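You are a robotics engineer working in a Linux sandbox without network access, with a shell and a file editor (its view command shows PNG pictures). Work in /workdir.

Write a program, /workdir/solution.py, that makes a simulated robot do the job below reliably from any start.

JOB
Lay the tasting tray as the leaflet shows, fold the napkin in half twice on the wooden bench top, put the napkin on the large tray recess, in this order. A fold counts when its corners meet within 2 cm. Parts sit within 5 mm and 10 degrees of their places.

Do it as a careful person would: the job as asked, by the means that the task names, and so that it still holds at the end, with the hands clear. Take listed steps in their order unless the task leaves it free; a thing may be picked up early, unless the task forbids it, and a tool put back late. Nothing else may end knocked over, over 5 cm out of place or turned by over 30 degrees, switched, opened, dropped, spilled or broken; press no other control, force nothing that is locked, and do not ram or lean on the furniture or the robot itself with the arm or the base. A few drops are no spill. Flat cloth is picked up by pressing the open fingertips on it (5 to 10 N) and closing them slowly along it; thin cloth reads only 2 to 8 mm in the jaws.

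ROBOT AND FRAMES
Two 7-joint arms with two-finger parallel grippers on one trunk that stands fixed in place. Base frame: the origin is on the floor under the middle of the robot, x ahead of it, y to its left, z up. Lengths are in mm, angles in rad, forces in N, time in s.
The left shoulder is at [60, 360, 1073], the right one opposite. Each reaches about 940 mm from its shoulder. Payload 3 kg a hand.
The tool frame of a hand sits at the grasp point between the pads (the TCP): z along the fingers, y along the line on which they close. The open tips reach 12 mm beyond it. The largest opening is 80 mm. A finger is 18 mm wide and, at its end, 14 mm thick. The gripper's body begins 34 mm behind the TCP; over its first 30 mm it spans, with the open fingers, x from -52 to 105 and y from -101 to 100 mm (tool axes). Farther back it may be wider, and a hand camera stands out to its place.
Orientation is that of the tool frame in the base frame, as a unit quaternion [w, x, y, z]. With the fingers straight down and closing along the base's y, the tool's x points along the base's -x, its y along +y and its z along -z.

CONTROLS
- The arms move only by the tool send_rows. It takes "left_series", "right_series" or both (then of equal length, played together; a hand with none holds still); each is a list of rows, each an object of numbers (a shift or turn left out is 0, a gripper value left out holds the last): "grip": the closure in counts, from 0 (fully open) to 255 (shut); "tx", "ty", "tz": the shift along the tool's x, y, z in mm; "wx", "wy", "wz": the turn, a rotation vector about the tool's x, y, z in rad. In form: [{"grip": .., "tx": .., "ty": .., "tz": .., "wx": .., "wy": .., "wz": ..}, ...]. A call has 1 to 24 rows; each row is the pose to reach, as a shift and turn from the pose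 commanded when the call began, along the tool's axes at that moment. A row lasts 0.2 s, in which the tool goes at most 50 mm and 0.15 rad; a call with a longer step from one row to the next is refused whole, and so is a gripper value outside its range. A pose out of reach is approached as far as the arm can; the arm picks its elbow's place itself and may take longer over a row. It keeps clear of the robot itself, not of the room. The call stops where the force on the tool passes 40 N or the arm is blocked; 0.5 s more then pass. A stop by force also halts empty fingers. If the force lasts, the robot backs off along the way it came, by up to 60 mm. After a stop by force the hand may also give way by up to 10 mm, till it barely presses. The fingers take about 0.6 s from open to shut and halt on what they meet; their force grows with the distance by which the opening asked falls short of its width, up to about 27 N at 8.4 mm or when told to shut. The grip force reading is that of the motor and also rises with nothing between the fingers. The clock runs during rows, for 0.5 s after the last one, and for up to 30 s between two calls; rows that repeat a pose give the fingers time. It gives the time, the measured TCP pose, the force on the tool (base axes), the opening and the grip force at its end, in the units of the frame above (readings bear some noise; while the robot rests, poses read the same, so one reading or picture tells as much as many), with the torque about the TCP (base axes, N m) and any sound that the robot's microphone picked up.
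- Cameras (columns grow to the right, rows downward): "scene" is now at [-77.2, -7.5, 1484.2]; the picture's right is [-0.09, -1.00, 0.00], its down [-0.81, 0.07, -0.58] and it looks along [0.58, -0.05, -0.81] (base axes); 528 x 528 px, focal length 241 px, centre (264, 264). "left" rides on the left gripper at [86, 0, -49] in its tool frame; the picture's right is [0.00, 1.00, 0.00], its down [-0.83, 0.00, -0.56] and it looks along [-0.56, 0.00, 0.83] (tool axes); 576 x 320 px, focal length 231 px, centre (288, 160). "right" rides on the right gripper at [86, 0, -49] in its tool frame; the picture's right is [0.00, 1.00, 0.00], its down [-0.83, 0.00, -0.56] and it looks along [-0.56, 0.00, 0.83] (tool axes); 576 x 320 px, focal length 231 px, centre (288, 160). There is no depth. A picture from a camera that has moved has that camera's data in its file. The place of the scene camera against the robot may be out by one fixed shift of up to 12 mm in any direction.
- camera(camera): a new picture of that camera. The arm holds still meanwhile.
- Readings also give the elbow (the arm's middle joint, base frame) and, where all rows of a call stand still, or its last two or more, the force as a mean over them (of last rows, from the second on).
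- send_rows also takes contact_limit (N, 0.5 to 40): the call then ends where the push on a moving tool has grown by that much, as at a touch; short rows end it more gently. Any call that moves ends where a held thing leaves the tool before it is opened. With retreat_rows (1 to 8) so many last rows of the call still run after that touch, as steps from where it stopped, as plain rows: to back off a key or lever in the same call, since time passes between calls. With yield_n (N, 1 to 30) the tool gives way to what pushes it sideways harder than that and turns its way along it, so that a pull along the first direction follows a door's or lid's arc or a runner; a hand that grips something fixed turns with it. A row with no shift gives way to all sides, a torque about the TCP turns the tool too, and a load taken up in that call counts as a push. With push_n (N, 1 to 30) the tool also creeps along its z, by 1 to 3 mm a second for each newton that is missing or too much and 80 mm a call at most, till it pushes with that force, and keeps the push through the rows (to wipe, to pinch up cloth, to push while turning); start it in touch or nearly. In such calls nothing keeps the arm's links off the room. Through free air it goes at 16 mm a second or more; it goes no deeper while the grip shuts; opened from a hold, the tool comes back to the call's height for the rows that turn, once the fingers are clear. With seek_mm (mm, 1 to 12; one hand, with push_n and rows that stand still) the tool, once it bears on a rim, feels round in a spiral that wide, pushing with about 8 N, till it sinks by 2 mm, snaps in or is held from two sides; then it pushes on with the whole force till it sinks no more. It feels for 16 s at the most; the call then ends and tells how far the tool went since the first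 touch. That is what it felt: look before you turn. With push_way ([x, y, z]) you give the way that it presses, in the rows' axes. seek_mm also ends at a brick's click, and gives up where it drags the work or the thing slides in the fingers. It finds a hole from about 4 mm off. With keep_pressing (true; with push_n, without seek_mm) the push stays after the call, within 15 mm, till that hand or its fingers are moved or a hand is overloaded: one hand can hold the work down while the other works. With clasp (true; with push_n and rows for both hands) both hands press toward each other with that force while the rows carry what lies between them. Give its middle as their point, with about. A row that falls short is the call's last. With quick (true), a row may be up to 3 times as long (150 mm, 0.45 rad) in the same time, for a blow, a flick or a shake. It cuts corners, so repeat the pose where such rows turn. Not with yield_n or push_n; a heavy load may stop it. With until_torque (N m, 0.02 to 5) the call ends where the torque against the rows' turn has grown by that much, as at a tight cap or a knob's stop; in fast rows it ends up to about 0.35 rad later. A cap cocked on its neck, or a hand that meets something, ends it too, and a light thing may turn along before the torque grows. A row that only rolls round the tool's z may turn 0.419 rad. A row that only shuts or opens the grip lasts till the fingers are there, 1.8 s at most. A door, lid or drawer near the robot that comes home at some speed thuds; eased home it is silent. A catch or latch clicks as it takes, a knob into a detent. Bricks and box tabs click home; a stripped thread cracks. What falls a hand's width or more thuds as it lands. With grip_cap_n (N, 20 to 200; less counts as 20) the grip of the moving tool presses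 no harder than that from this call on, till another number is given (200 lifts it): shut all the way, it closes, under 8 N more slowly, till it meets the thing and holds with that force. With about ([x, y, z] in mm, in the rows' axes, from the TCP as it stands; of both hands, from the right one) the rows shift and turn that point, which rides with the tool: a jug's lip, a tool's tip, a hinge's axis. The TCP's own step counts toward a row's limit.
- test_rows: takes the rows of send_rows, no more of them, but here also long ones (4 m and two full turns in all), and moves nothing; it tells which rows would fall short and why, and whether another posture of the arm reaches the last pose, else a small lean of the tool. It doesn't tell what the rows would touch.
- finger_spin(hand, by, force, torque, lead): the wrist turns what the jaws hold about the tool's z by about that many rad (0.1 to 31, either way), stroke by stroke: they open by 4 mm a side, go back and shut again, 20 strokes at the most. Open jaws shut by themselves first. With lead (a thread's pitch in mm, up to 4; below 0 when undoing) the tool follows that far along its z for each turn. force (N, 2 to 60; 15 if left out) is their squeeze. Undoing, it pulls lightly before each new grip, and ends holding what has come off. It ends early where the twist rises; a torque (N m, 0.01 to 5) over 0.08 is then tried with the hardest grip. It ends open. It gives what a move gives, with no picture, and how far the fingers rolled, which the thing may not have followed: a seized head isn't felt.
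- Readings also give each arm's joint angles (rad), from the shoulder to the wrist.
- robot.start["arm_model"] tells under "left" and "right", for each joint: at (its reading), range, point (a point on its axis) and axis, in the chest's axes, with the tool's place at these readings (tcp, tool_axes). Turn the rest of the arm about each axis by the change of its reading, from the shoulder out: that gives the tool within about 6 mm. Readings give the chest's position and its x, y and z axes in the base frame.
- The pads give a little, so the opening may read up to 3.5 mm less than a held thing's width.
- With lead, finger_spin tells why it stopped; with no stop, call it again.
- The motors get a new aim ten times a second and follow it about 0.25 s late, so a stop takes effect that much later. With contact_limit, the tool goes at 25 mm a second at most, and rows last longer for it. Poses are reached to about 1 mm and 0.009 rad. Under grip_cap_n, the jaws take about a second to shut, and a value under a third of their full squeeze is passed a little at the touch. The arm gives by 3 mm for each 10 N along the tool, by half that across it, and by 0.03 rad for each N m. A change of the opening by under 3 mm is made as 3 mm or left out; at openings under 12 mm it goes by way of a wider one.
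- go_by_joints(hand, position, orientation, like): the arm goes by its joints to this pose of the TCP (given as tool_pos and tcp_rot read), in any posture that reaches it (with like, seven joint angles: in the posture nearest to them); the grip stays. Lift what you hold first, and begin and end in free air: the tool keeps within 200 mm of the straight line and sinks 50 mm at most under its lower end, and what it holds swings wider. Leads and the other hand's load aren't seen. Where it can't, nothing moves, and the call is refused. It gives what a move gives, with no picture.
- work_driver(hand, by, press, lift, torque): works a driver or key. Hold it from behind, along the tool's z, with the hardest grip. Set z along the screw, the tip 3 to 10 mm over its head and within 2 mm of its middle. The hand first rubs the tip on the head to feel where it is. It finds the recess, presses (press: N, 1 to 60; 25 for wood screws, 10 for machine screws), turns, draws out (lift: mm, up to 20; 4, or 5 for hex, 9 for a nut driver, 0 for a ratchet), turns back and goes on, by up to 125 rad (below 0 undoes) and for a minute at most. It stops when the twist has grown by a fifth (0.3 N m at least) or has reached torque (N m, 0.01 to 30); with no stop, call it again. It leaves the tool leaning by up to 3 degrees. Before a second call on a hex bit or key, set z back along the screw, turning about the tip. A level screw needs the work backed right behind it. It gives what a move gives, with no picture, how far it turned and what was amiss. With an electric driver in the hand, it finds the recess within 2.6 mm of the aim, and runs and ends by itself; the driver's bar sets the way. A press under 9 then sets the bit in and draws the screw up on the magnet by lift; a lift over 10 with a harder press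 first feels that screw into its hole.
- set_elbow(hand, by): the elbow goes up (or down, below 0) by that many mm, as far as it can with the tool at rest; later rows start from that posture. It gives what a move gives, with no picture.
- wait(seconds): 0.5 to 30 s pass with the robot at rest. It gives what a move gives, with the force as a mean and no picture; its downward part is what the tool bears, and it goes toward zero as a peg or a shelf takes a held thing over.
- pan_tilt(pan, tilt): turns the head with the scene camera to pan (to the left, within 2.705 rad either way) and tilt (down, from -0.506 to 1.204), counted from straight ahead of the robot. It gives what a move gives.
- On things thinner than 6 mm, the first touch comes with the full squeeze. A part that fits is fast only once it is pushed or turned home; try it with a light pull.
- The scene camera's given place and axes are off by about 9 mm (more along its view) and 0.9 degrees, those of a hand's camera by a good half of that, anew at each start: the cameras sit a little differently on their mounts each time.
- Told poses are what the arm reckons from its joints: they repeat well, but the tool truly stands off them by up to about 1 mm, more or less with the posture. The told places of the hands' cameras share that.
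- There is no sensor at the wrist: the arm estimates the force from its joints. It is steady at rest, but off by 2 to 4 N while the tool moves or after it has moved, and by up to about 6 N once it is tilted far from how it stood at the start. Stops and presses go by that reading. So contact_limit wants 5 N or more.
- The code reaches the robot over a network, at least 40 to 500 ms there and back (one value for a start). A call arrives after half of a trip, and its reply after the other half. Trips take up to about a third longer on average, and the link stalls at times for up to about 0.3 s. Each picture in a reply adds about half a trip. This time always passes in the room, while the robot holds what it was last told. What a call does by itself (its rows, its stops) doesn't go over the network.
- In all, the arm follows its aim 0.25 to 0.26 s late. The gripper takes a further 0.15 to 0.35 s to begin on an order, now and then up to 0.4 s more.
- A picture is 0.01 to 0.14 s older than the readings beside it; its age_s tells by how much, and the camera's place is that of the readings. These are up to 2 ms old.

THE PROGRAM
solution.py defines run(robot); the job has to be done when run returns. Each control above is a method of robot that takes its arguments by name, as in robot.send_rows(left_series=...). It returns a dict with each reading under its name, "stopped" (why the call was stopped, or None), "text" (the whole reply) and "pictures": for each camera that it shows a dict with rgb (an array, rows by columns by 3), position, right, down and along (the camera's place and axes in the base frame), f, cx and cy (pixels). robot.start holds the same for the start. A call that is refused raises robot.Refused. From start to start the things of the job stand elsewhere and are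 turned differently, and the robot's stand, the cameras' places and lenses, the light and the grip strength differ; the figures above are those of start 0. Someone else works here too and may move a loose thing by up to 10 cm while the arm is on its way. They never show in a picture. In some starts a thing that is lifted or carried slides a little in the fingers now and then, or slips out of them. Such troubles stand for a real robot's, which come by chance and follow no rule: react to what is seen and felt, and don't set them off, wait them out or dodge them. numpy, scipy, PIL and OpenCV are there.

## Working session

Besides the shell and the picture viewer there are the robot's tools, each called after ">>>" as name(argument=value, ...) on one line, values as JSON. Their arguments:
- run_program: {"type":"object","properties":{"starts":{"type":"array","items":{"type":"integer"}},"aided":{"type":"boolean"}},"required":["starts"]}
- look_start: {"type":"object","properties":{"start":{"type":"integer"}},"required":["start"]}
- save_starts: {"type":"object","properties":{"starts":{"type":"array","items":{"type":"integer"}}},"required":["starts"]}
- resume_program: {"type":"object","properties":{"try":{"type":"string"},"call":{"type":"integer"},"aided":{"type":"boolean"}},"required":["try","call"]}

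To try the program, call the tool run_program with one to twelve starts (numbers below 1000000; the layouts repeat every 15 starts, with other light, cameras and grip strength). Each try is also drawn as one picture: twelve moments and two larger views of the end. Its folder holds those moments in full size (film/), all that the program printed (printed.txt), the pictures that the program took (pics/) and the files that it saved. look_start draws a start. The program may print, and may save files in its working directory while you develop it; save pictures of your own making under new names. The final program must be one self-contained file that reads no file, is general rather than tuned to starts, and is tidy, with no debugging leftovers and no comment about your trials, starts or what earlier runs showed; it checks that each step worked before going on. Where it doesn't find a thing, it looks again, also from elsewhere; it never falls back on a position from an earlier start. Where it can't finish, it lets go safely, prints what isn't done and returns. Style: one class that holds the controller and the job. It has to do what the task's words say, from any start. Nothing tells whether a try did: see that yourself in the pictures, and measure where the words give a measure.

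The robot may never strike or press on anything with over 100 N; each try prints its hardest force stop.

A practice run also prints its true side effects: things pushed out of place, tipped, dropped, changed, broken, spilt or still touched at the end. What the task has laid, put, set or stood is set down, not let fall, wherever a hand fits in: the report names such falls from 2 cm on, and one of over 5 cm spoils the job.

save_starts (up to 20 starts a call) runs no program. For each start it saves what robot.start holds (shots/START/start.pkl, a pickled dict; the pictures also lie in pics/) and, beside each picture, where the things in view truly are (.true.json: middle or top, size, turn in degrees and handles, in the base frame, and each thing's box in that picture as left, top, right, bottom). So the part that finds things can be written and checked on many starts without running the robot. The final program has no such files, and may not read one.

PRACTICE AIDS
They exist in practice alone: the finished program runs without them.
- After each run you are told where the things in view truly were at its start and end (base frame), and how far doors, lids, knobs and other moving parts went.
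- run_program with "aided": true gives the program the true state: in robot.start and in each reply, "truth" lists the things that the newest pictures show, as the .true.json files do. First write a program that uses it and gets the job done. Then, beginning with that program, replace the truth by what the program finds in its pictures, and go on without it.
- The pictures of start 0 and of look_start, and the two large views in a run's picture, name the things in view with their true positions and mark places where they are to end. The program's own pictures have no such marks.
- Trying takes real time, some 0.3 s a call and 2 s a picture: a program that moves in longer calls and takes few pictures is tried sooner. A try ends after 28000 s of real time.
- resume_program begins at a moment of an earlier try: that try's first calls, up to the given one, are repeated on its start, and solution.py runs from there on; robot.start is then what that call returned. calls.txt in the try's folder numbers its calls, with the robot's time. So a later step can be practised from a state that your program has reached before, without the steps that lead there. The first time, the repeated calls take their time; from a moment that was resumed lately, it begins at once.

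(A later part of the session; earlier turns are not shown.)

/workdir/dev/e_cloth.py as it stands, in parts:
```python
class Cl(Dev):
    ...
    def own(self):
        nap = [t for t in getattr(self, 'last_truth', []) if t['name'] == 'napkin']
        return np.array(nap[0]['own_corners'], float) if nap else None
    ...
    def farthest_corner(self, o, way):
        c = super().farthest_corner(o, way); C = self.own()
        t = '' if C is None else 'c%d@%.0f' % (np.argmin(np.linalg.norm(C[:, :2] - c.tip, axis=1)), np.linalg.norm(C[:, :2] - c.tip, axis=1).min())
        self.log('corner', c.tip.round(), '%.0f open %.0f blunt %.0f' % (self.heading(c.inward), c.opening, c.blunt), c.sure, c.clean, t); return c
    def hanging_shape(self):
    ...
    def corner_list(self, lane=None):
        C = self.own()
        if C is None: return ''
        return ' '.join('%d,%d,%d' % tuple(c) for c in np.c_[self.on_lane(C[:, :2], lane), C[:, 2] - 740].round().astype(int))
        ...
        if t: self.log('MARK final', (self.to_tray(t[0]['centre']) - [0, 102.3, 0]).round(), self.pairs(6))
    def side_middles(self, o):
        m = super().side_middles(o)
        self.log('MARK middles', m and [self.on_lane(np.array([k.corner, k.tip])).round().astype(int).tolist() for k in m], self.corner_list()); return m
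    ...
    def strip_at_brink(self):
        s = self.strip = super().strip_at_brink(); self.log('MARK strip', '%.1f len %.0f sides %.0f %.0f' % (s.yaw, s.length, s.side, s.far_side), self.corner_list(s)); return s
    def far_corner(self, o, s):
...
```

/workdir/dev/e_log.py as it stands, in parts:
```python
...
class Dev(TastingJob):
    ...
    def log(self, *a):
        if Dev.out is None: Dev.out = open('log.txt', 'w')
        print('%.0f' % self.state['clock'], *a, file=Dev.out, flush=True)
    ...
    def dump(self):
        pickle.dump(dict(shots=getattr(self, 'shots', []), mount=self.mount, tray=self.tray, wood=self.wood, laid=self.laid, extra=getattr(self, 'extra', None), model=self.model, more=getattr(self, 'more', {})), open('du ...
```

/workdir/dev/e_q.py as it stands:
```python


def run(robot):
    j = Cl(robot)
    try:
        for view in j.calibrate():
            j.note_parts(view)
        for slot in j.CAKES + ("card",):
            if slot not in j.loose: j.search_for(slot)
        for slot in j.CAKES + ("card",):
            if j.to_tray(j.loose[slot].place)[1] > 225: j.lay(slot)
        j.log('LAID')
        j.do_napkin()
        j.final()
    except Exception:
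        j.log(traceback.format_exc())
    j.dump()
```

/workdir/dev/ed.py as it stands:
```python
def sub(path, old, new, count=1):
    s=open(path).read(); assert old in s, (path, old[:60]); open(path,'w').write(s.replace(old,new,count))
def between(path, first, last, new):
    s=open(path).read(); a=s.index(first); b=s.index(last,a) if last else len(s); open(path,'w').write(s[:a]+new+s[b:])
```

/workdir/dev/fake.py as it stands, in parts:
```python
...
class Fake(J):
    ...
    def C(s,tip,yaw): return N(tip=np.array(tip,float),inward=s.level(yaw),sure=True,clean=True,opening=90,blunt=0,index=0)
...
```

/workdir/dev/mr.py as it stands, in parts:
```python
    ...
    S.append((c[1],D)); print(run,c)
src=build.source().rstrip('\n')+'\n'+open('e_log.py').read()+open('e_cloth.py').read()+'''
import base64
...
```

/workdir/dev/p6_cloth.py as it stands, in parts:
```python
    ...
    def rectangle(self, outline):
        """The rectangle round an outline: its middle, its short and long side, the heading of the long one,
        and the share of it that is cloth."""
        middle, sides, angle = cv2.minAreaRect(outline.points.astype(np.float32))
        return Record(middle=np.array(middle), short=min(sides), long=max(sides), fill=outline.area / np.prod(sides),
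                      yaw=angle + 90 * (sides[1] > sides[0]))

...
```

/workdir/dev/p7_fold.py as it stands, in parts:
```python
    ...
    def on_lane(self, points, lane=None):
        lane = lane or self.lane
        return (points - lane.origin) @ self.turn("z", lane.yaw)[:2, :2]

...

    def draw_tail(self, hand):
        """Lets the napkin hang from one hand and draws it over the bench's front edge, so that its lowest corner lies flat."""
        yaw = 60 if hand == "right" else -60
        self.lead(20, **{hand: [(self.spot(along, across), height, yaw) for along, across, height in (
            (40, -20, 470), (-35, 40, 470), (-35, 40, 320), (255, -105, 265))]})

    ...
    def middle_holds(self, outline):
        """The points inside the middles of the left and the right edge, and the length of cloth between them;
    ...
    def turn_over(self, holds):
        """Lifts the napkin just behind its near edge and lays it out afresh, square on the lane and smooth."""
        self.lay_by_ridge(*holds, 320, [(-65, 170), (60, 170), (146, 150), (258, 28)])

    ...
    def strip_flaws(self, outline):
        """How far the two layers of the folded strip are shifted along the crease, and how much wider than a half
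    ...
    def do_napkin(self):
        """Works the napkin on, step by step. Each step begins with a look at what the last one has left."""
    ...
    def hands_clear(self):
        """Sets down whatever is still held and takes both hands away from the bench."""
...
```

```bash
cd /workdir/dev; cat > e1.py <<'E'
from ed import *
sub('p7_fold.py','(146, 150), (258, 28)]','(152, 150), (236, 48)]')
between('e_cloth.py','    def side_middles(self, o):','    def draw_tail(self, hand):','''    def middle_holds(self, o):
        m = super().middle_holds(o)
        self.log('MARK middles', m and self.on_lane(np.array(m[0])).round().astype(int).tolist(), self.corner_list()); return m
    def hem_holds(self, o):
        m = super().hem_holds(o)
        self.log('MARK hem', m and self.on_lane(np.array(m[0])).round().astype(int).tolist(), self.corner_list()); return m
    def spread_napkin(self, o):
        self.log('MARK spread'); super().spread_napkin(o)
    redo = 0
    def is_neat_strip(self, o, leeway):
        ok = super().is_neat_strip(o, leeway)
        if self.rectangle(o).short < 185: self.log('MARK flaws', self.strip_flaws(o), ok)
        self.redo -= 1
        return ok and self.redo < 0
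''')
sub('e_cloth.py',"'%.1f len %.0f sides %.0f %.0f' % (s.yaw, s.length, s.side, s.far_side)","'%.1f len %.0f over %.0f sides %.0f %.0f' % (s.yaw, s.length, s.overhang, s.side, s.far_side)")
sub('e_cloth.py',"""        c = super().farthest_corner(o, way); C = self.own()
        t = '' if C is None else 'c%d@%.0f' % (np.argmin(np.linalg.norm(C[:, :2] - c.tip, axis=1)), np.linalg.norm(C[:, :2] - c.tip, axis=1).min())
""","""        c = super().farthest_corner(o, way); C = self.own()
        t = '' if C is None else 'c%d@%.0f' % (np.argmin(np.linalg.norm(C[:, :2] - c.tip, axis=1)), np.linalg.norm(C[:, :2] - c.tip, axis=1).min())
""")
sub('e_q.py','> 225','> 150')
sub('e_q.py',"        j.do_napkin()","        j.redo = 1; j.ROUNDS = 8\n        j.do_napkin()")
sub('e_q.py',"    j.dump()","    try: j.hands_clear()\n    except Exception: j.log(traceback.format_exc())\n    j.dump()")
E
python3 e1.py; python3 fake2.py 053_start7 | tail -6; python3 build.py e_log.py e_cloth.py e_q.py
```

```text
turn_over
   pitch [0, 0] [ 1.1  1.4 -0.8  0.9  0.9  1.1  2. ]
   end [(array([236., 131.]), 48, 0), (array([ 236., -131.]), 50, 32)]
first_fold
   pitch [0, -22] [0.5 1.3 0.1 0.8 0.2 0.8 1.9]
   end [(array([165., 133.]), 24, 0), (array([ 165., -133.]), 24, 22)]
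```

>>> run_program(starts=[15,16,17,19,20,21,22,23,25,26,27,29], aided=true)

```text
start 15: the program ran to its end; ended at 880 s after 464 calls; force stops 0; side effects: none; picture: runs/054_start15/film.png
truly, at the start (base frame, mm): tasting tray middle [801.0, -197.0, 747.0], turned -90.0 degrees; flavour card middle [612.0, 190.0, 773.0], turned -82.0 degrees; iced petit four middle [612.0, -121.0, 763.0], turned -117.0 degrees; iced petit four middle [702.0, 166.0, 758.0], turned -60.0 degrees; iced petit four middle [611.0, -215.0, 763.0], turned 45.0 degrees; iced petit four middle [672.0, 90.0, 761.0], turned -90.0 degrees; cake fork middle [572.0, -366.0, 746.0], turned 0.0 degrees; cake fork middle [639.0, -364.0, 746.0], turned 15.0 degrees; napkin middle [824.0, 244.0, 758.0], its own corners [[816.0, 341.0, 741.0], [766.0, 268.0, 741.0], [832.0, 112.0, 741.0], [938.0, 290.0, 741.0]], 35% lying open; wooden bench top top [874.0, 370.0, 740.0], turned -90.0 degrees; large tray recess top [802.0, -95.0, 749.0], turned -90.0 degrees; sample plate middle [635.0, -83.0, 743.0], turned -90.0 degrees; clothes peg middle [642.0, 395.0, 748.0], turned -10.0 degrees
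truly, at the end (base frame, mm): tasting tray middle [801.0, -197.0, 747.0], turned -90.0 degrees; flavour card middle [879.0, -298.0, 782.0], turned -90.0 degrees; iced petit four middle [608.0, -123.0, 763.0], turned -115.0 degrees; iced petit four middle [813.0, -306.0, 767.0], turned -1.0 degrees; iced petit four middle [611.0, -217.0, 763.0], turned 47.0 degrees; iced petit four middle [743.0, -306.0, 766.0], turned -90.0 degrees; cake fork middle [572.0, -366.0, 746.0], turned 0.0 degrees; cake fork middle [639.0, -364.0, 746.0], turned 15.0 degrees; napkin middle [797.0, -94.0, 753.0], its own corners [[727.0, -22.0, 750.0], [722.0, -23.0, 753.0], [719.0, -14.0, 751.0], [725.0, -23.0, 751.0]], 26% lying open; wooden bench top top [874.0, 370.0, 740.0], turned -90.0 degrees; large tray recess top [802.0, -95.0, 749.0], turned -90.0 degrees; clothes peg middle [642.0, 395.0, 748.0], turned -10.0 degrees

start 16: the program ran to its end; ended at 202 s after 124 calls; force stops 0; side effects: none; picture: runs/054_start16/film.png
truly, at the start (base frame, mm): tasting tray middle [841.0, -161.0, 747.0], turned -91.0 degrees; flavour card middle [689.0, 194.0, 773.0], turned -77.0 degrees; iced petit four middle [628.0, -146.0, 763.0], turned 91.0 degrees; iced petit four middle [603.0, 19.0, 761.0], turned -89.0 degrees; iced petit four middle [671.0, -231.0, 763.0], turned 85.0 degrees; iced petit four middle [628.0, -49.0, 763.0], turned 78.0 degrees; cake fork middle [594.0, -339.0, 746.0], turned 163.0 degrees; cake fork middle [692.0, -365.0, 746.0], turned 1.0 degrees; napkin middle [769.0, 231.0, 757.0], its own corners [[746.0, 321.0, 742.0], [732.0, 242.0, 749.0], [831.0, 117.0, 741.0], [781.0, 278.0, 761.0]], 25% lying open; wooden bench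 top top [874.0, 370.0, 740.0], turned -90.0 degrees; large tray recess top [843.0, -59.0, 749.0], turned -91.0 degrees; clothes peg middle [642.0, 395.0, 748.0], turned -10.0 degrees; sample plate middle [654.0, -90.0, 743.0], turned -91.0 degrees
truly, at the end (base frame, mm): tasting tray middle [841.0, -161.0, 747.0], turned -91.0 degrees; flavour card middle [743.0, 20.0, 759.0], turned -96.0 degrees; iced petit four middle [630.0, -162.0, 763.0], turned 88.0 degrees; iced petit four middle [852.0, -270.0, 767.0], turned 179.0 degrees; iced petit four middle [667.0, -249.0, 763.0], turned 82.0 degrees; iced petit four middle [634.0, -66.0, 763.0], turned 75.0 degrees; cake fork middle [594.0, -339.0, 746.0], turned 163.0 degrees; cake fork middle [692.0, -365.0, 746.0], turned 1.0 degrees; napkin middle [769.0, 231.0, 757.0], its own corners [[746.0, 321.0, 742.0], [732.0, 242.0, 749.0], [831.0, 117.0, 741.0], [781.0, 278.0, 761.0]], 25% lying open; wooden bench top top [874.0, 370.0, 740.0], turned -90.0 degrees; large tray recess top [843.0, -59.0, 749.0], turned -91.0 degrees; clothes peg middle [642.0, 395.0, 748.0], turned -10.0 degrees

start 17: the program ran to its end; ended at 799 s after 412 calls; force stops 0; side effects: none; picture: runs/054_start17/film.png
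truly, at the start (base frame, mm): tasting tray middle [806.0, -196.0, 747.0], turned -92.0 degrees; flavour card middle [628.0, 268.0, 773.0], turned -88.0 degrees; iced petit four middle [627.0, 34.0, 763.0], turned 53.0 degrees; iced petit four middle [581.0, -42.0, 762.0], turned 166.0 degrees; iced petit four middle [648.0, -63.0, 763.0], turned -3.0 degrees; iced petit four middle [712.0, 153.0, 757.0], turned 164.0 degrees; cake fork middle [584.0, -343.0, 746.0], turned -7.0 degrees; cake fork middle [638.0, -362.0, 746.0], turned 2.0 degrees; napkin middle [815.0, 249.0, 760.0], its own corners [[804.0, 341.0, 742.0], [786.0, 246.0, 741.0], [837.0, 108.0, 741.0], [888.0, 300.0, 741.0]], 25% lying open; wooden bench top top [874.0, 370.0, 740.0], turned -90.0 degrees; large tray recess top [809.0, -95.0, 749.0], turned -92.0 degrees; sample plate middle [626.0, -105.0, 743.0], turned -92.0 degrees; clothes peg middle [642.0, 395.0, 748.0], turned -10.0 degrees
truly, at the end (base frame, mm): tasting tray middle [805.0, -196.0, 747.0], turned -92.0 degrees; flavour card middle [881.0, -300.0, 782.0], turned -92.0 degrees; iced petit four middle [817.0, -240.0, 766.0], turned -2.0 degrees; iced petit four middle [581.0, -42.0, 762.0], turned 166.0 degrees; iced petit four middle [648.0, -63.0, 763.0], turned -3.0 degrees; iced petit four middle [742.0, -303.0, 766.0], turned 88.0 degrees; cake fork middle [584.0, -343.0, 746.0], turned -7.0 degrees; cake fork middle [638.0, -362.0, 746.0], turned 2.0 degrees; napkin middle [795.0, -67.0, 755.0], its own corners [[713.0, 8.0, 758.0], [713.0, -45.0, 755.0], [735.0, 25.0, 756.0], [716.0, 12.0, 755.0]], 27% lying open; wooden bench top top [874.0, 370.0, 740.0], turned -90.0 degrees; large tray recess top [809.0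, -95.0, 749.0], turned -92.0 degrees; clothes peg middle [642.0, 395.0, 748.0], turned -10.0 degrees

start 19: the program ran to its end; ended at 819 s after 454 calls; force stops 0; side effects: none; picture: runs/054_start19/film.png
truly, at the start (base frame, mm): tasting tray middle [800.0, -234.0, 747.0], turned -87.0 degrees; flavour card middle [593.0, 83.0, 773.0], turned -107.0 degrees; iced petit four middle [627.0, -184.0, 763.0], turned -86.0 degrees; iced petit four middle [728.0, 38.0, 758.0], turned -138.0 degrees; iced petit four middle [600.0, -265.0, 763.0], turned -76.0 degrees; iced petit four middle [575.0, -31.0, 761.0], turned -74.0 degrees; cake fork middle [597.0, -411.0, 746.0], turned 11.0 degrees; cake fork middle [645.0, -391.0, 746.0], turned 6.0 degrees; napkin middle [822.0, 156.0, 758.0], its own corners [[801.0, 248.0, 741.0], [767.0, 168.0, 741.0], [824.0, -15.0, 741.0], [858.0, 207.0, 743.0]], 31% lying open; wooden bench top top [874.0, 320.0, 740.0], turned -90.0 degrees; large tray recess top [794.0, -133.0, 749.0], turned -87.0 degrees; clothes peg middle [642.0, 345.0, 748.0], turned -10.0 degrees; sample plate middle [627.0, -145.0, 743.0], turned -90.0 degrees
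truly, at the end (base frame, mm): tasting tray middle [799.0, -235.0, 747.0], turned -87.0 degrees; flavour card middle [884.0, -329.0, 782.0], turned -87.0 degrees; iced petit four middle [627.0, -183.0, 763.0], turned -86.0 degrees; iced petit four middle [819.0, -343.0, 767.0], turned -177.0 degrees; iced petit four middle [600.0, -265.0, 763.0], turned -76.0 degrees; iced petit four middle [748.0, -347.0, 766.0], turned -177.0 degrees; cake fork middle [597.0, -411.0, 746.0], turned 11.0 degrees; cake fork middle [645.0, -391.0, 746.0], turned 6.0 degrees; napkin middle [792.0, -132.0, 752.0], its own corners [[710.0, -71.0, 753.0], [711.0, -59.0, 754.0], [716.0, -59.0, 751.0], [716.0, -61.0, 750.0]], 26% lying open; wooden bench top top [874.0, 320.0, 740.0], turned -90.0 degrees; large tray recess top [794.0, -133.0, 749.0], turned -87.0 degrees; clothes peg middle [642.0, 345.0, 748.0], turned -10.0 degrees

start 20: the program ran to its end; ended at 735 s after 368 calls; force stops 0; side effects: none; picture: runs/054_start20/film.png
truly, at the start (base frame, mm): tasting tray middle [815.0, -288.0, 747.0], turned -87.0 degrees; flavour card middle [618.0, 69.0, 773.0], turned -102.0 degrees; iced petit four middle [654.0, -252.0, 763.0], turned 78.0 degrees; iced petit four middle [626.0, -328.0, 764.0], turned -173.0 degrees; iced petit four middle [673.0, 92.0, 757.0], turned 168.0 degrees; iced petit four middle [585.0, -136.0, 762.0], turned -9.0 degrees; cake fork middle [563.0, -325.0, 746.0], turned 177.0 degrees; cake fork middle [659.0, -440.0, 746.0], turned 4.0 degrees; napkin middle [812.0, 108.0, 758.0], its own corners [[797.0, 202.0, 742.0], [768.0, 112.0, 741.0], [843.0, -27.0, 741.0], [854.0, 147.0, 745.0]], 27% lying open; wooden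 bench top top [874.0, 270.0, 740.0], turned -90.0 degrees; large tray recess top [810.0, -186.0, 749.0], turned -87.0 degrees; sample plate middle [627.0, -195.0, 743.0], turned -90.0 degrees; clothes peg middle [642.0, 295.0, 748.0], turned -10.0 degrees
truly, at the end (base frame, mm): tasting tray middle [815.0, -288.0, 747.0], turned -87.0 degrees; flavour card middle [898.0, -385.0, 782.0], turned -87.0 degrees; iced petit four middle [654.0, -252.0, 763.0], turned 78.0 degrees; iced petit four middle [626.0, -328.0, 764.0], turned -173.0 degrees; iced petit four middle [759.0, -333.0, 766.0], turned 2.0 degrees; iced petit four middle [763.0, -399.0, 766.0], turned -178.0 degrees; cake fork middle [563.0, -325.0, 746.0], turned 177.0 degrees; cake fork middle [659.0, -440.0, 746.0], turned 4.0 degrees; napkin middle [808.0, -191.0, 752.0], its own corners [[731.0, -102.0, 750.0], [733.0, -118.0, 753.0], [731.0, -126.0, 750.0], [732.0, -127.0, 751.0]], 28% lying open; wooden bench top top [874.0, 270.0, 740.0], turned -90.0 degrees; large tray recess top [810.0, -186.0, 749.0], turned -87.0 degrees; sample plate middle [627.0, -195.0, 743.0], turned -90.0 degrees; clothes peg middle [644.0, 304.0, 748.0], turned -15.0 degrees

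start 21: the program ran to its end; ended at 1601 s after 790 calls; force stops 0; side effects: none; picture: runs/054_start21/film.png
truly, at the start (base frame, mm): tasting tray middle [818.0, -194.0, 747.0], turned -90.0 degrees; flavour card middle [628.0, 164.0, 773.0], turned -91.0 degrees; iced petit four middle [685.0, 113.0, 757.0], turned -142.0 degrees; iced petit four middle [586.0, -43.0, 762.0], turned -171.0 degrees; iced petit four middle [621.0, -229.0, 763.0], turned -170.0 degrees; iced petit four middle [681.0, 244.0, 757.0], turned 95.0 degrees; cake fork middle [586.0, -365.0, 746.0], turned -161.0 degrees; cake fork middle [663.0, -347.0, 746.0], turned -3.0 degrees; napkin middle [826.0, 265.0, 759.0], its own corners [[808.0, 359.0, 741.0], [784.0, 275.0, 741.0], [862.0, 129.0, 741.0], [912.0, 313.0, 741.0]], 25% lying open; wooden bench top top [874.0, 370.0, 740.0], turned -90.0 degrees; large tray recess top [818.0, -92.0, 749.0], turned -90.0 degrees; clothes peg middle [642.0, 395.0, 748.0], turned -10.0 degrees; sample plate middle [634.0, -106.0, 743.0], turned -86.0 degrees
truly, at the end (base frame, mm): tasting tray middle [818.0, -194.0, 747.0], turned -90.0 degrees; flavour card middle [897.0, -294.0, 782.0], turned -90.0 degrees; iced petit four middle [830.0, -237.0, 766.0], turned 90.0 degrees; iced petit four middle [831.0, -303.0, 767.0], turned 90.0 degrees; iced petit four middle [621.0, -229.0, 763.0], turned -170.0 degrees; iced petit four middle [760.0, -304.0, 766.0], turned 1.0 degrees; cake fork middle [586.0, -365.0, 746.0], turned -161.0 degrees; cake fork middle [663.0, -347.0, 746.0], turned -3.0 degrees; napkin middle [649.0, 214.0, 742.0], its own corners [[575.0, 374.0, 750.0], [581.0, 65.0, 754.0],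 [576.0, 56.0, 746.0], [576.0, 372.0, 741.0]], 51% lying open; wooden bench top top [874.0, 370.0, 740.0], turned -90.0 degrees; large tray recess top [818.0, -92.0, 749.0], turned -90.0 degrees; clothes peg middle [642.0, 395.0, 748.0], turned -9.0 degrees

start 22: the program ran to its end; ended at 1015 s after 532 calls; force stops 0; side effects: none; picture: runs/054_start22/film.png
truly, at the start (base frame, mm): tasting tray middle [794.0, -167.0, 747.0], turned -90.0 degrees; flavour card middle [689.0, 221.0, 773.0], turned -78.0 degrees; iced petit four middle [616.0, -33.0, 763.0], turned -145.0 degrees; iced petit four middle [582.0, 67.0, 762.0], turned -64.0 degrees; iced petit four middle [627.0, -160.0, 763.0], turned -86.0 degrees; iced petit four middle [726.0, 131.0, 757.0], turned -85.0 degrees; cake fork middle [601.0, -288.0, 746.0], turned 2.0 degrees; cake fork middle [645.0, -303.0, 746.0], turned -1.0 degrees; napkin middle [820.0, 261.0, 756.0], its own corners [[786.0, 373.0, 741.0], [776.0, 286.0, 741.0], [840.0, 144.0, 741.0], [935.0, 329.0, 741.0]], 37% lying open; wooden bench top top [874.0, 420.0, 740.0], turned -90.0 degrees; large tray recess top [794.0, -65.0, 749.0], turned -90.0 degrees; sample plate middle [626.0, -45.0, 743.0], turned -89.0 degrees; clothes peg middle [642.0, 445.0, 748.0], turned -10.0 degrees
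truly, at the end (base frame, mm): tasting tray middle [794.0, -167.0, 747.0], turned -90.0 degrees; flavour card middle [873.0, -267.0, 782.0], turned -90.0 degrees; iced petit four middle [616.0, -33.0, 763.0], turned -145.0 degrees; iced petit four middle [806.0, -276.0, 767.0], turned -90.0 degrees; iced petit four middle [627.0, -160.0, 763.0], turned -86.0 degrees; iced petit four middle [737.0, -276.0, 766.0], turned 180.0 degrees; cake fork middle [601.0, -288.0, 746.0], turned 2.0 degrees; cake fork middle [645.0, -303.0, 746.0], turned -1.0 degrees; napkin middle [648.0, 266.0, 742.0], its own corners [[577.0, 110.0, 741.0], [574.0, 424.0, 741.0], [574.0, 425.0, 745.0], [576.0, 112.0, 742.0]], 50% lying open; wooden bench top top [874.0, 420.0, 740.0], turned -90.0 degrees; large tray recess top [794.0, -65.0, 749.0], turned -90.0 degrees; clothes peg middle [642.0, 450.0, 748.0], turned -9.0 degrees

start 23: the program ran to its end; ended at 1467 s after 637 calls; force stops 0; side effects: none; picture: runs/054_start23/film.png
truly, at the start (base frame, mm): tasting tray middle [808.0, -216.0, 747.0], turned -89.0 degrees; flavour card middle [621.0, 130.0, 773.0], turned -114.0 degrees; iced petit four middle [597.0, 26.0, 763.0], turned -76.0 degrees; iced petit four middle [692.0, 211.0, 758.0], turned -57.0 degrees; iced petit four middle [608.0, -232.0, 763.0], turned 130.0 degrees; iced petit four middle [617.0, -124.0, 763.0], turned -164.0 degrees; cake fork middle [601.0, -367.0, 746.0], turned 8.0 degrees; cake fork middle [655.0, -343.0, 746.0], turned -1.0 degrees; napkin middle [818.0, 254.0, 755.0], its own corners [[824.0, 342.0, 742.0], [795.0, 259.0, 741.0], [839.0, 111.0, 742.0], [912.0, 282.0, 741.0]], 26% lying open; large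 tray recess top [806.0, -114.0, 749.0], turned -89.0 degrees; sample plate middle [624.0, -100.0, 743.0], turned -87.0 degrees; clothes peg middle [642.0, 395.0, 748.0], turned -10.0 degrees
truly, at the end (base frame, mm): tasting tray middle [808.0, -216.0, 747.0], turned -89.0 degrees; flavour card middle [888.0, -316.0, 782.0], turned -89.0 degrees; iced petit four middle [821.0, -259.0, 766.0], turned -179.0 degrees; iced petit four middle [822.0, -326.0, 767.0], turned -179.0 degrees; iced petit four middle [608.0, -232.0, 763.0], turned 130.0 degrees; iced petit four middle [617.0, -124.0, 763.0], turned -164.0 degrees; cake fork middle [601.0, -367.0, 746.0], turned 8.0 degrees; cake fork middle [655.0, -343.0, 746.0], turned -1.0 degrees; napkin middle [763.0, 227.0, 748.0], its own corners [[576.0, 321.0, 744.0], [794.0, 377.0, 763.0], [807.0, 93.0, 741.0], [770.0, 123.0, 752.0]], 48% lying open; wooden bench top top [874.0, 370.0, 740.0], turned -90.0 degrees; large tray recess top [806.0, -114.0, 749.0], turned -89.0 degrees; clothes peg middle [642.0, 395.0, 748.0], turned -10.0 degrees

start 25: the program ran to its end; ended at 765 s after 404 calls; force stops 0; side effects: none; picture: runs/054_start25/film.png
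truly, at the start (base frame, mm): tasting tray middle [802.0, -187.0, 747.0], turned -91.0 degrees; flavour card middle [589.0, 246.0, 773.0], turned -108.0 degrees; iced petit four middle [583.0, -85.0, 763.0], turned -48.0 degrees; iced petit four middle [668.0, 75.0, 761.0], turned -102.0 degrees; iced petit four middle [599.0, -220.0, 763.0], turned 50.0 degrees; iced petit four middle [572.0, -17.0, 761.0], turned -85.0 degrees; cake fork middle [597.0, -367.0, 746.0], turned 17.0 degrees; cake fork middle [656.0, -340.0, 746.0], turned -3.0 degrees; napkin middle [821.0, 227.0, 758.0], its own corners [[805.0, 335.0, 741.0], [785.0, 250.0, 741.0], [825.0, 79.0, 741.0], [931.0, 253.0, 741.0]], 29% lying open; wooden bench top top [874.0, 370.0, 740.0], turned -90.0 degrees; large tray recess top [804.0, -85.0, 749.0], turned -91.0 degrees; clothes peg middle [642.0, 395.0, 748.0], turned -10.0 degrees; sample plate middle [622.0, -96.0, 743.0], turned -88.0 degrees
truly, at the end (base frame, mm): tasting tray middle [802.0, -187.0, 747.0], turned -91.0 degrees; flavour card middle [879.0, -290.0, 782.0], turned -91.0 degrees; iced petit four middle [583.0, -85.0, 763.0], turned -48.0 degrees; iced petit four middle [813.0, -297.0, 767.0], turned 179.0 degrees; iced petit four middle [599.0, -220.0, 763.0], turned 50.0 degrees; iced petit four middle [743.0, -295.0, 766.0], turned 179.0 degrees; cake fork middle [597.0, -367.0, 746.0], turned 17.0 degrees; cake fork middle [656.0, -340.0, 746.0], turned -3.0 degrees; napkin middle [801.0, -84.0, 752.0], its own corners [[726.0, -6.0, 752.0], [728.0, -16.0, 759.0], [728.0, -7.0, 751.0], [726.0, -10.0, 751.0]], 26% lying open; wooden bench top top [874.0, 370.0, 740.0], turned -90.0 degrees; large tray recess top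 [804.0, -85.0, 749.0], turned -91.0 degrees; clothes peg middle [642.0, 395.0, 748.0], turned -10.0 degrees

start 26: the program ran to its end; ended at 1046 s after 536 calls; force stops 0; side effects: none; picture: runs/054_start26/film.png
truly, at the start (base frame, mm): tasting tray middle [802.0, -194.0, 747.0], turned -92.0 degrees; flavour card middle [642.0, 214.0, 773.0], turned -106.0 degrees; iced petit four middle [627.0, -134.0, 763.0], turned -86.0 degrees; iced petit four middle [595.0, -62.0, 764.0], turned 7.0 degrees; iced petit four middle [597.0, -199.0, 763.0], turned -29.0 degrees; iced petit four middle [730.0, 84.0, 757.0], turned 115.0 degrees; cake fork middle [603.0, -347.0, 746.0], turned -1.0 degrees; cake fork middle [648.0, -365.0, 746.0], turned -178.0 degrees; napkin middle [828.0, 239.0, 756.0], its own corners [[828.0, 339.0, 741.0], [780.0, 252.0, 741.0], [849.0, 113.0, 742.0], [926.0, 283.0, 741.0]], 31% lying open; wooden bench top top [874.0, 370.0, 740.0], turned -90.0 degrees; large tray recess top [806.0, -92.0, 749.0], turned -92.0 degrees; sample plate middle [627.0, -95.0, 743.0], turned -90.0 degrees; clothes peg middle [642.0, 395.0, 748.0], turned -10.0 degrees
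truly, at the end (base frame, mm): tasting tray middle [802.0, -194.0, 747.0], turned -92.0 degrees; flavour card middle [877.0, -298.0, 782.0], turned -92.0 degrees; iced petit four middle [627.0, -134.0, 763.0], turned -86.0 degrees; iced petit four middle [595.0, -62.0, 764.0], turned 7.0 degrees; iced petit four middle [597.0, -199.0, 763.0], turned -29.0 degrees; iced petit four middle [741.0, -301.0, 766.0], turned 88.0 degrees; cake fork middle [603.0, -347.0, 746.0], turned -1.0 degrees; cake fork middle [648.0, -365.0, 746.0], turned -178.0 degrees; napkin middle [776.0, 214.0, 754.0], its own corners [[812.0, 376.0, 748.0], [771.0, 77.0, 756.0], [814.0, 161.0, 741.0], [609.0, 245.0, 744.0]], 32% lying open; wooden bench top top [874.0, 370.0, 740.0], turned -90.0 degrees; large tray recess top [805.0, -92.0, 749.0], turned -92.0 degrees; clothes peg middle [642.0, 397.0, 748.0], turned -8.0 degrees

start 27: the program ran to its end; ended at 708 s after 369 calls; force stops 0; side effects: none; picture: runs/054_start27/film.png
truly, at the start (base frame, mm): tasting tray middle [814.0, -221.0, 747.0], turned -87.0 degrees; flavour card middle [586.0, 122.0, 773.0], turned -93.0 degrees; iced petit four middle [596.0, -189.0, 763.0], turned 152.0 degrees; iced petit four middle [615.0, -117.0, 764.0], turned 109.0 degrees; iced petit four middle [638.0, -262.0, 763.0], turned -178.0 degrees; iced petit four middle [677.0, 73.0, 757.0], turned -145.0 degrees; cake fork middle [611.0, -383.0, 746.0], turned -3.0 degrees; cake fork middle [663.0, -387.0, 746.0], turned 3.0 degrees; napkin middle [821.0, 174.0, 753.0], its own corners [[807.0, 261.0, 742.0], [799.0, 169.0, 741.0], [849.0, 37.0, 741.0], [896.0, 237.0, 741.0]], 29% lying open; wooden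 bench top top [874.0, 320.0, 740.0], turned -90.0 degrees; large tray recess top [809.0, -119.0, 749.0], turned -87.0 degrees; clothes peg middle [642.0, 345.0, 748.0], turned -10.0 degrees; sample plate middle [613.0, -146.0, 743.0], turned -87.0 degrees
truly, at the end (base frame, mm): tasting tray middle [814.0, -221.0, 747.0], turned -87.0 degrees; flavour card middle [898.0, -315.0, 782.0], turned -87.0 degrees; iced petit four middle [596.0, -189.0, 763.0], turned 152.0 degrees; iced petit four middle [615.0, -117.0, 764.0], turned 109.0 degrees; iced petit four middle [638.0, -262.0, 763.0], turned -178.0 degrees; iced petit four middle [764.0, -332.0, 766.0], turned 93.0 degrees; cake fork middle [611.0, -383.0, 746.0], turned -3.0 degrees; cake fork middle [663.0, -387.0, 746.0], turned 3.0 degrees; napkin middle [653.0, 167.0, 742.0], its own corners [[578.0, 322.0, 743.0], [581.0, 15.0, 750.0], [576.0, 13.0, 741.0], [592.0, 327.0, 741.0]], 49% lying open; wooden bench top top [874.0, 320.0, 740.0], turned -90.0 degrees; large tray recess top [808.0, -119.0, 749.0], turned -87.0 degrees; clothes peg middle [642.0, 345.0, 748.0], turned -10.0 degrees

start 29: the program ran to its end; ended at 1179 s after 575 calls; force stops 0; side effects: none; picture: runs/054_start29/film.png
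truly, at the start (base frame, mm): tasting tray middle [822.0, -214.0, 747.0], turned -91.0 degrees; flavour card middle [611.0, 154.0, 773.0], turned -65.0 degrees; iced petit four middle [639.0, -12.0, 763.0], turned 83.0 degrees; iced petit four middle [681.0, 148.0, 758.0], turned -133.0 degrees; iced petit four middle [632.0, -202.0, 763.0], turned -91.0 degrees; iced petit four middle [627.0, -99.0, 763.0], turned -96.0 degrees; cake fork middle [665.0, -389.0, 746.0], turned 13.0 degrees; cake fork middle [602.0, -406.0, 746.0], turned -169.0 degrees; napkin middle [806.0, 206.0, 757.0], its own corners [[786.0, 296.0, 742.0], [765.0, 223.0, 741.0], [828.0, 71.0, 741.0], [899.0, 263.0, 741.0]], 31% lying open; wooden bench top top [874.0, 320.0, 740.0], turned -90.0 degrees; large tray recess top [824.0, -112.0, 749.0], turned -91.0 degrees; sample plate middle [624.0, -137.0, 743.0], turned -94.0 degrees; clothes peg middle [642.0, 345.0, 748.0], turned -10.0 degrees
truly, at the end (base frame, mm): tasting tray middle [822.0, -214.0, 747.0], turned -91.0 degrees; flavour card middle [899.0, -316.0, 782.0], turned -91.0 degrees; iced petit four middle [833.0, -257.0, 766.0], turned -1.0 degrees; iced petit four middle [832.0, -323.0, 767.0], turned -91.0 degrees; iced petit four middle [633.0, -203.0, 763.0], turned -91.0 degrees; iced petit four middle [627.0, -100.0, 763.0], turned -96.0 degrees; cake fork middle [665.0, -389.0, 746.0], turned 13.0 degrees; cake fork middle [602.0, -406.0, 746.0], turned -169.0 degrees; napkin middle [716.0, 179.0, 743.0], its own corners [[566.0, 33.0, 741.0], [586.0, 339.0, 754.0], [800.0, 325.0, 745.0], [775.0, 24.0, 747.0]], 80% lying open; wooden bench top top [874.0, 320.0, 740.0], turned -90.0 degrees; large tray recess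 top [824.0, -112.0, 749.0], turned -91.0 degrees; clothes peg middle [642.0, 348.0, 748.0], turned -7.0 degrees
```

```bash
cd /workdir/dev; wc -l p*.py
```

```text
    39 p0_head.py
   218 p1_motion.py
    98 p2_vision.py
   114 p3_tray.py
   286 p4_parts.py
   592 p5_lay.py
   290 p6_cloth.py
   484 p7_fold.py
    19 pv.py
  2140 total
```

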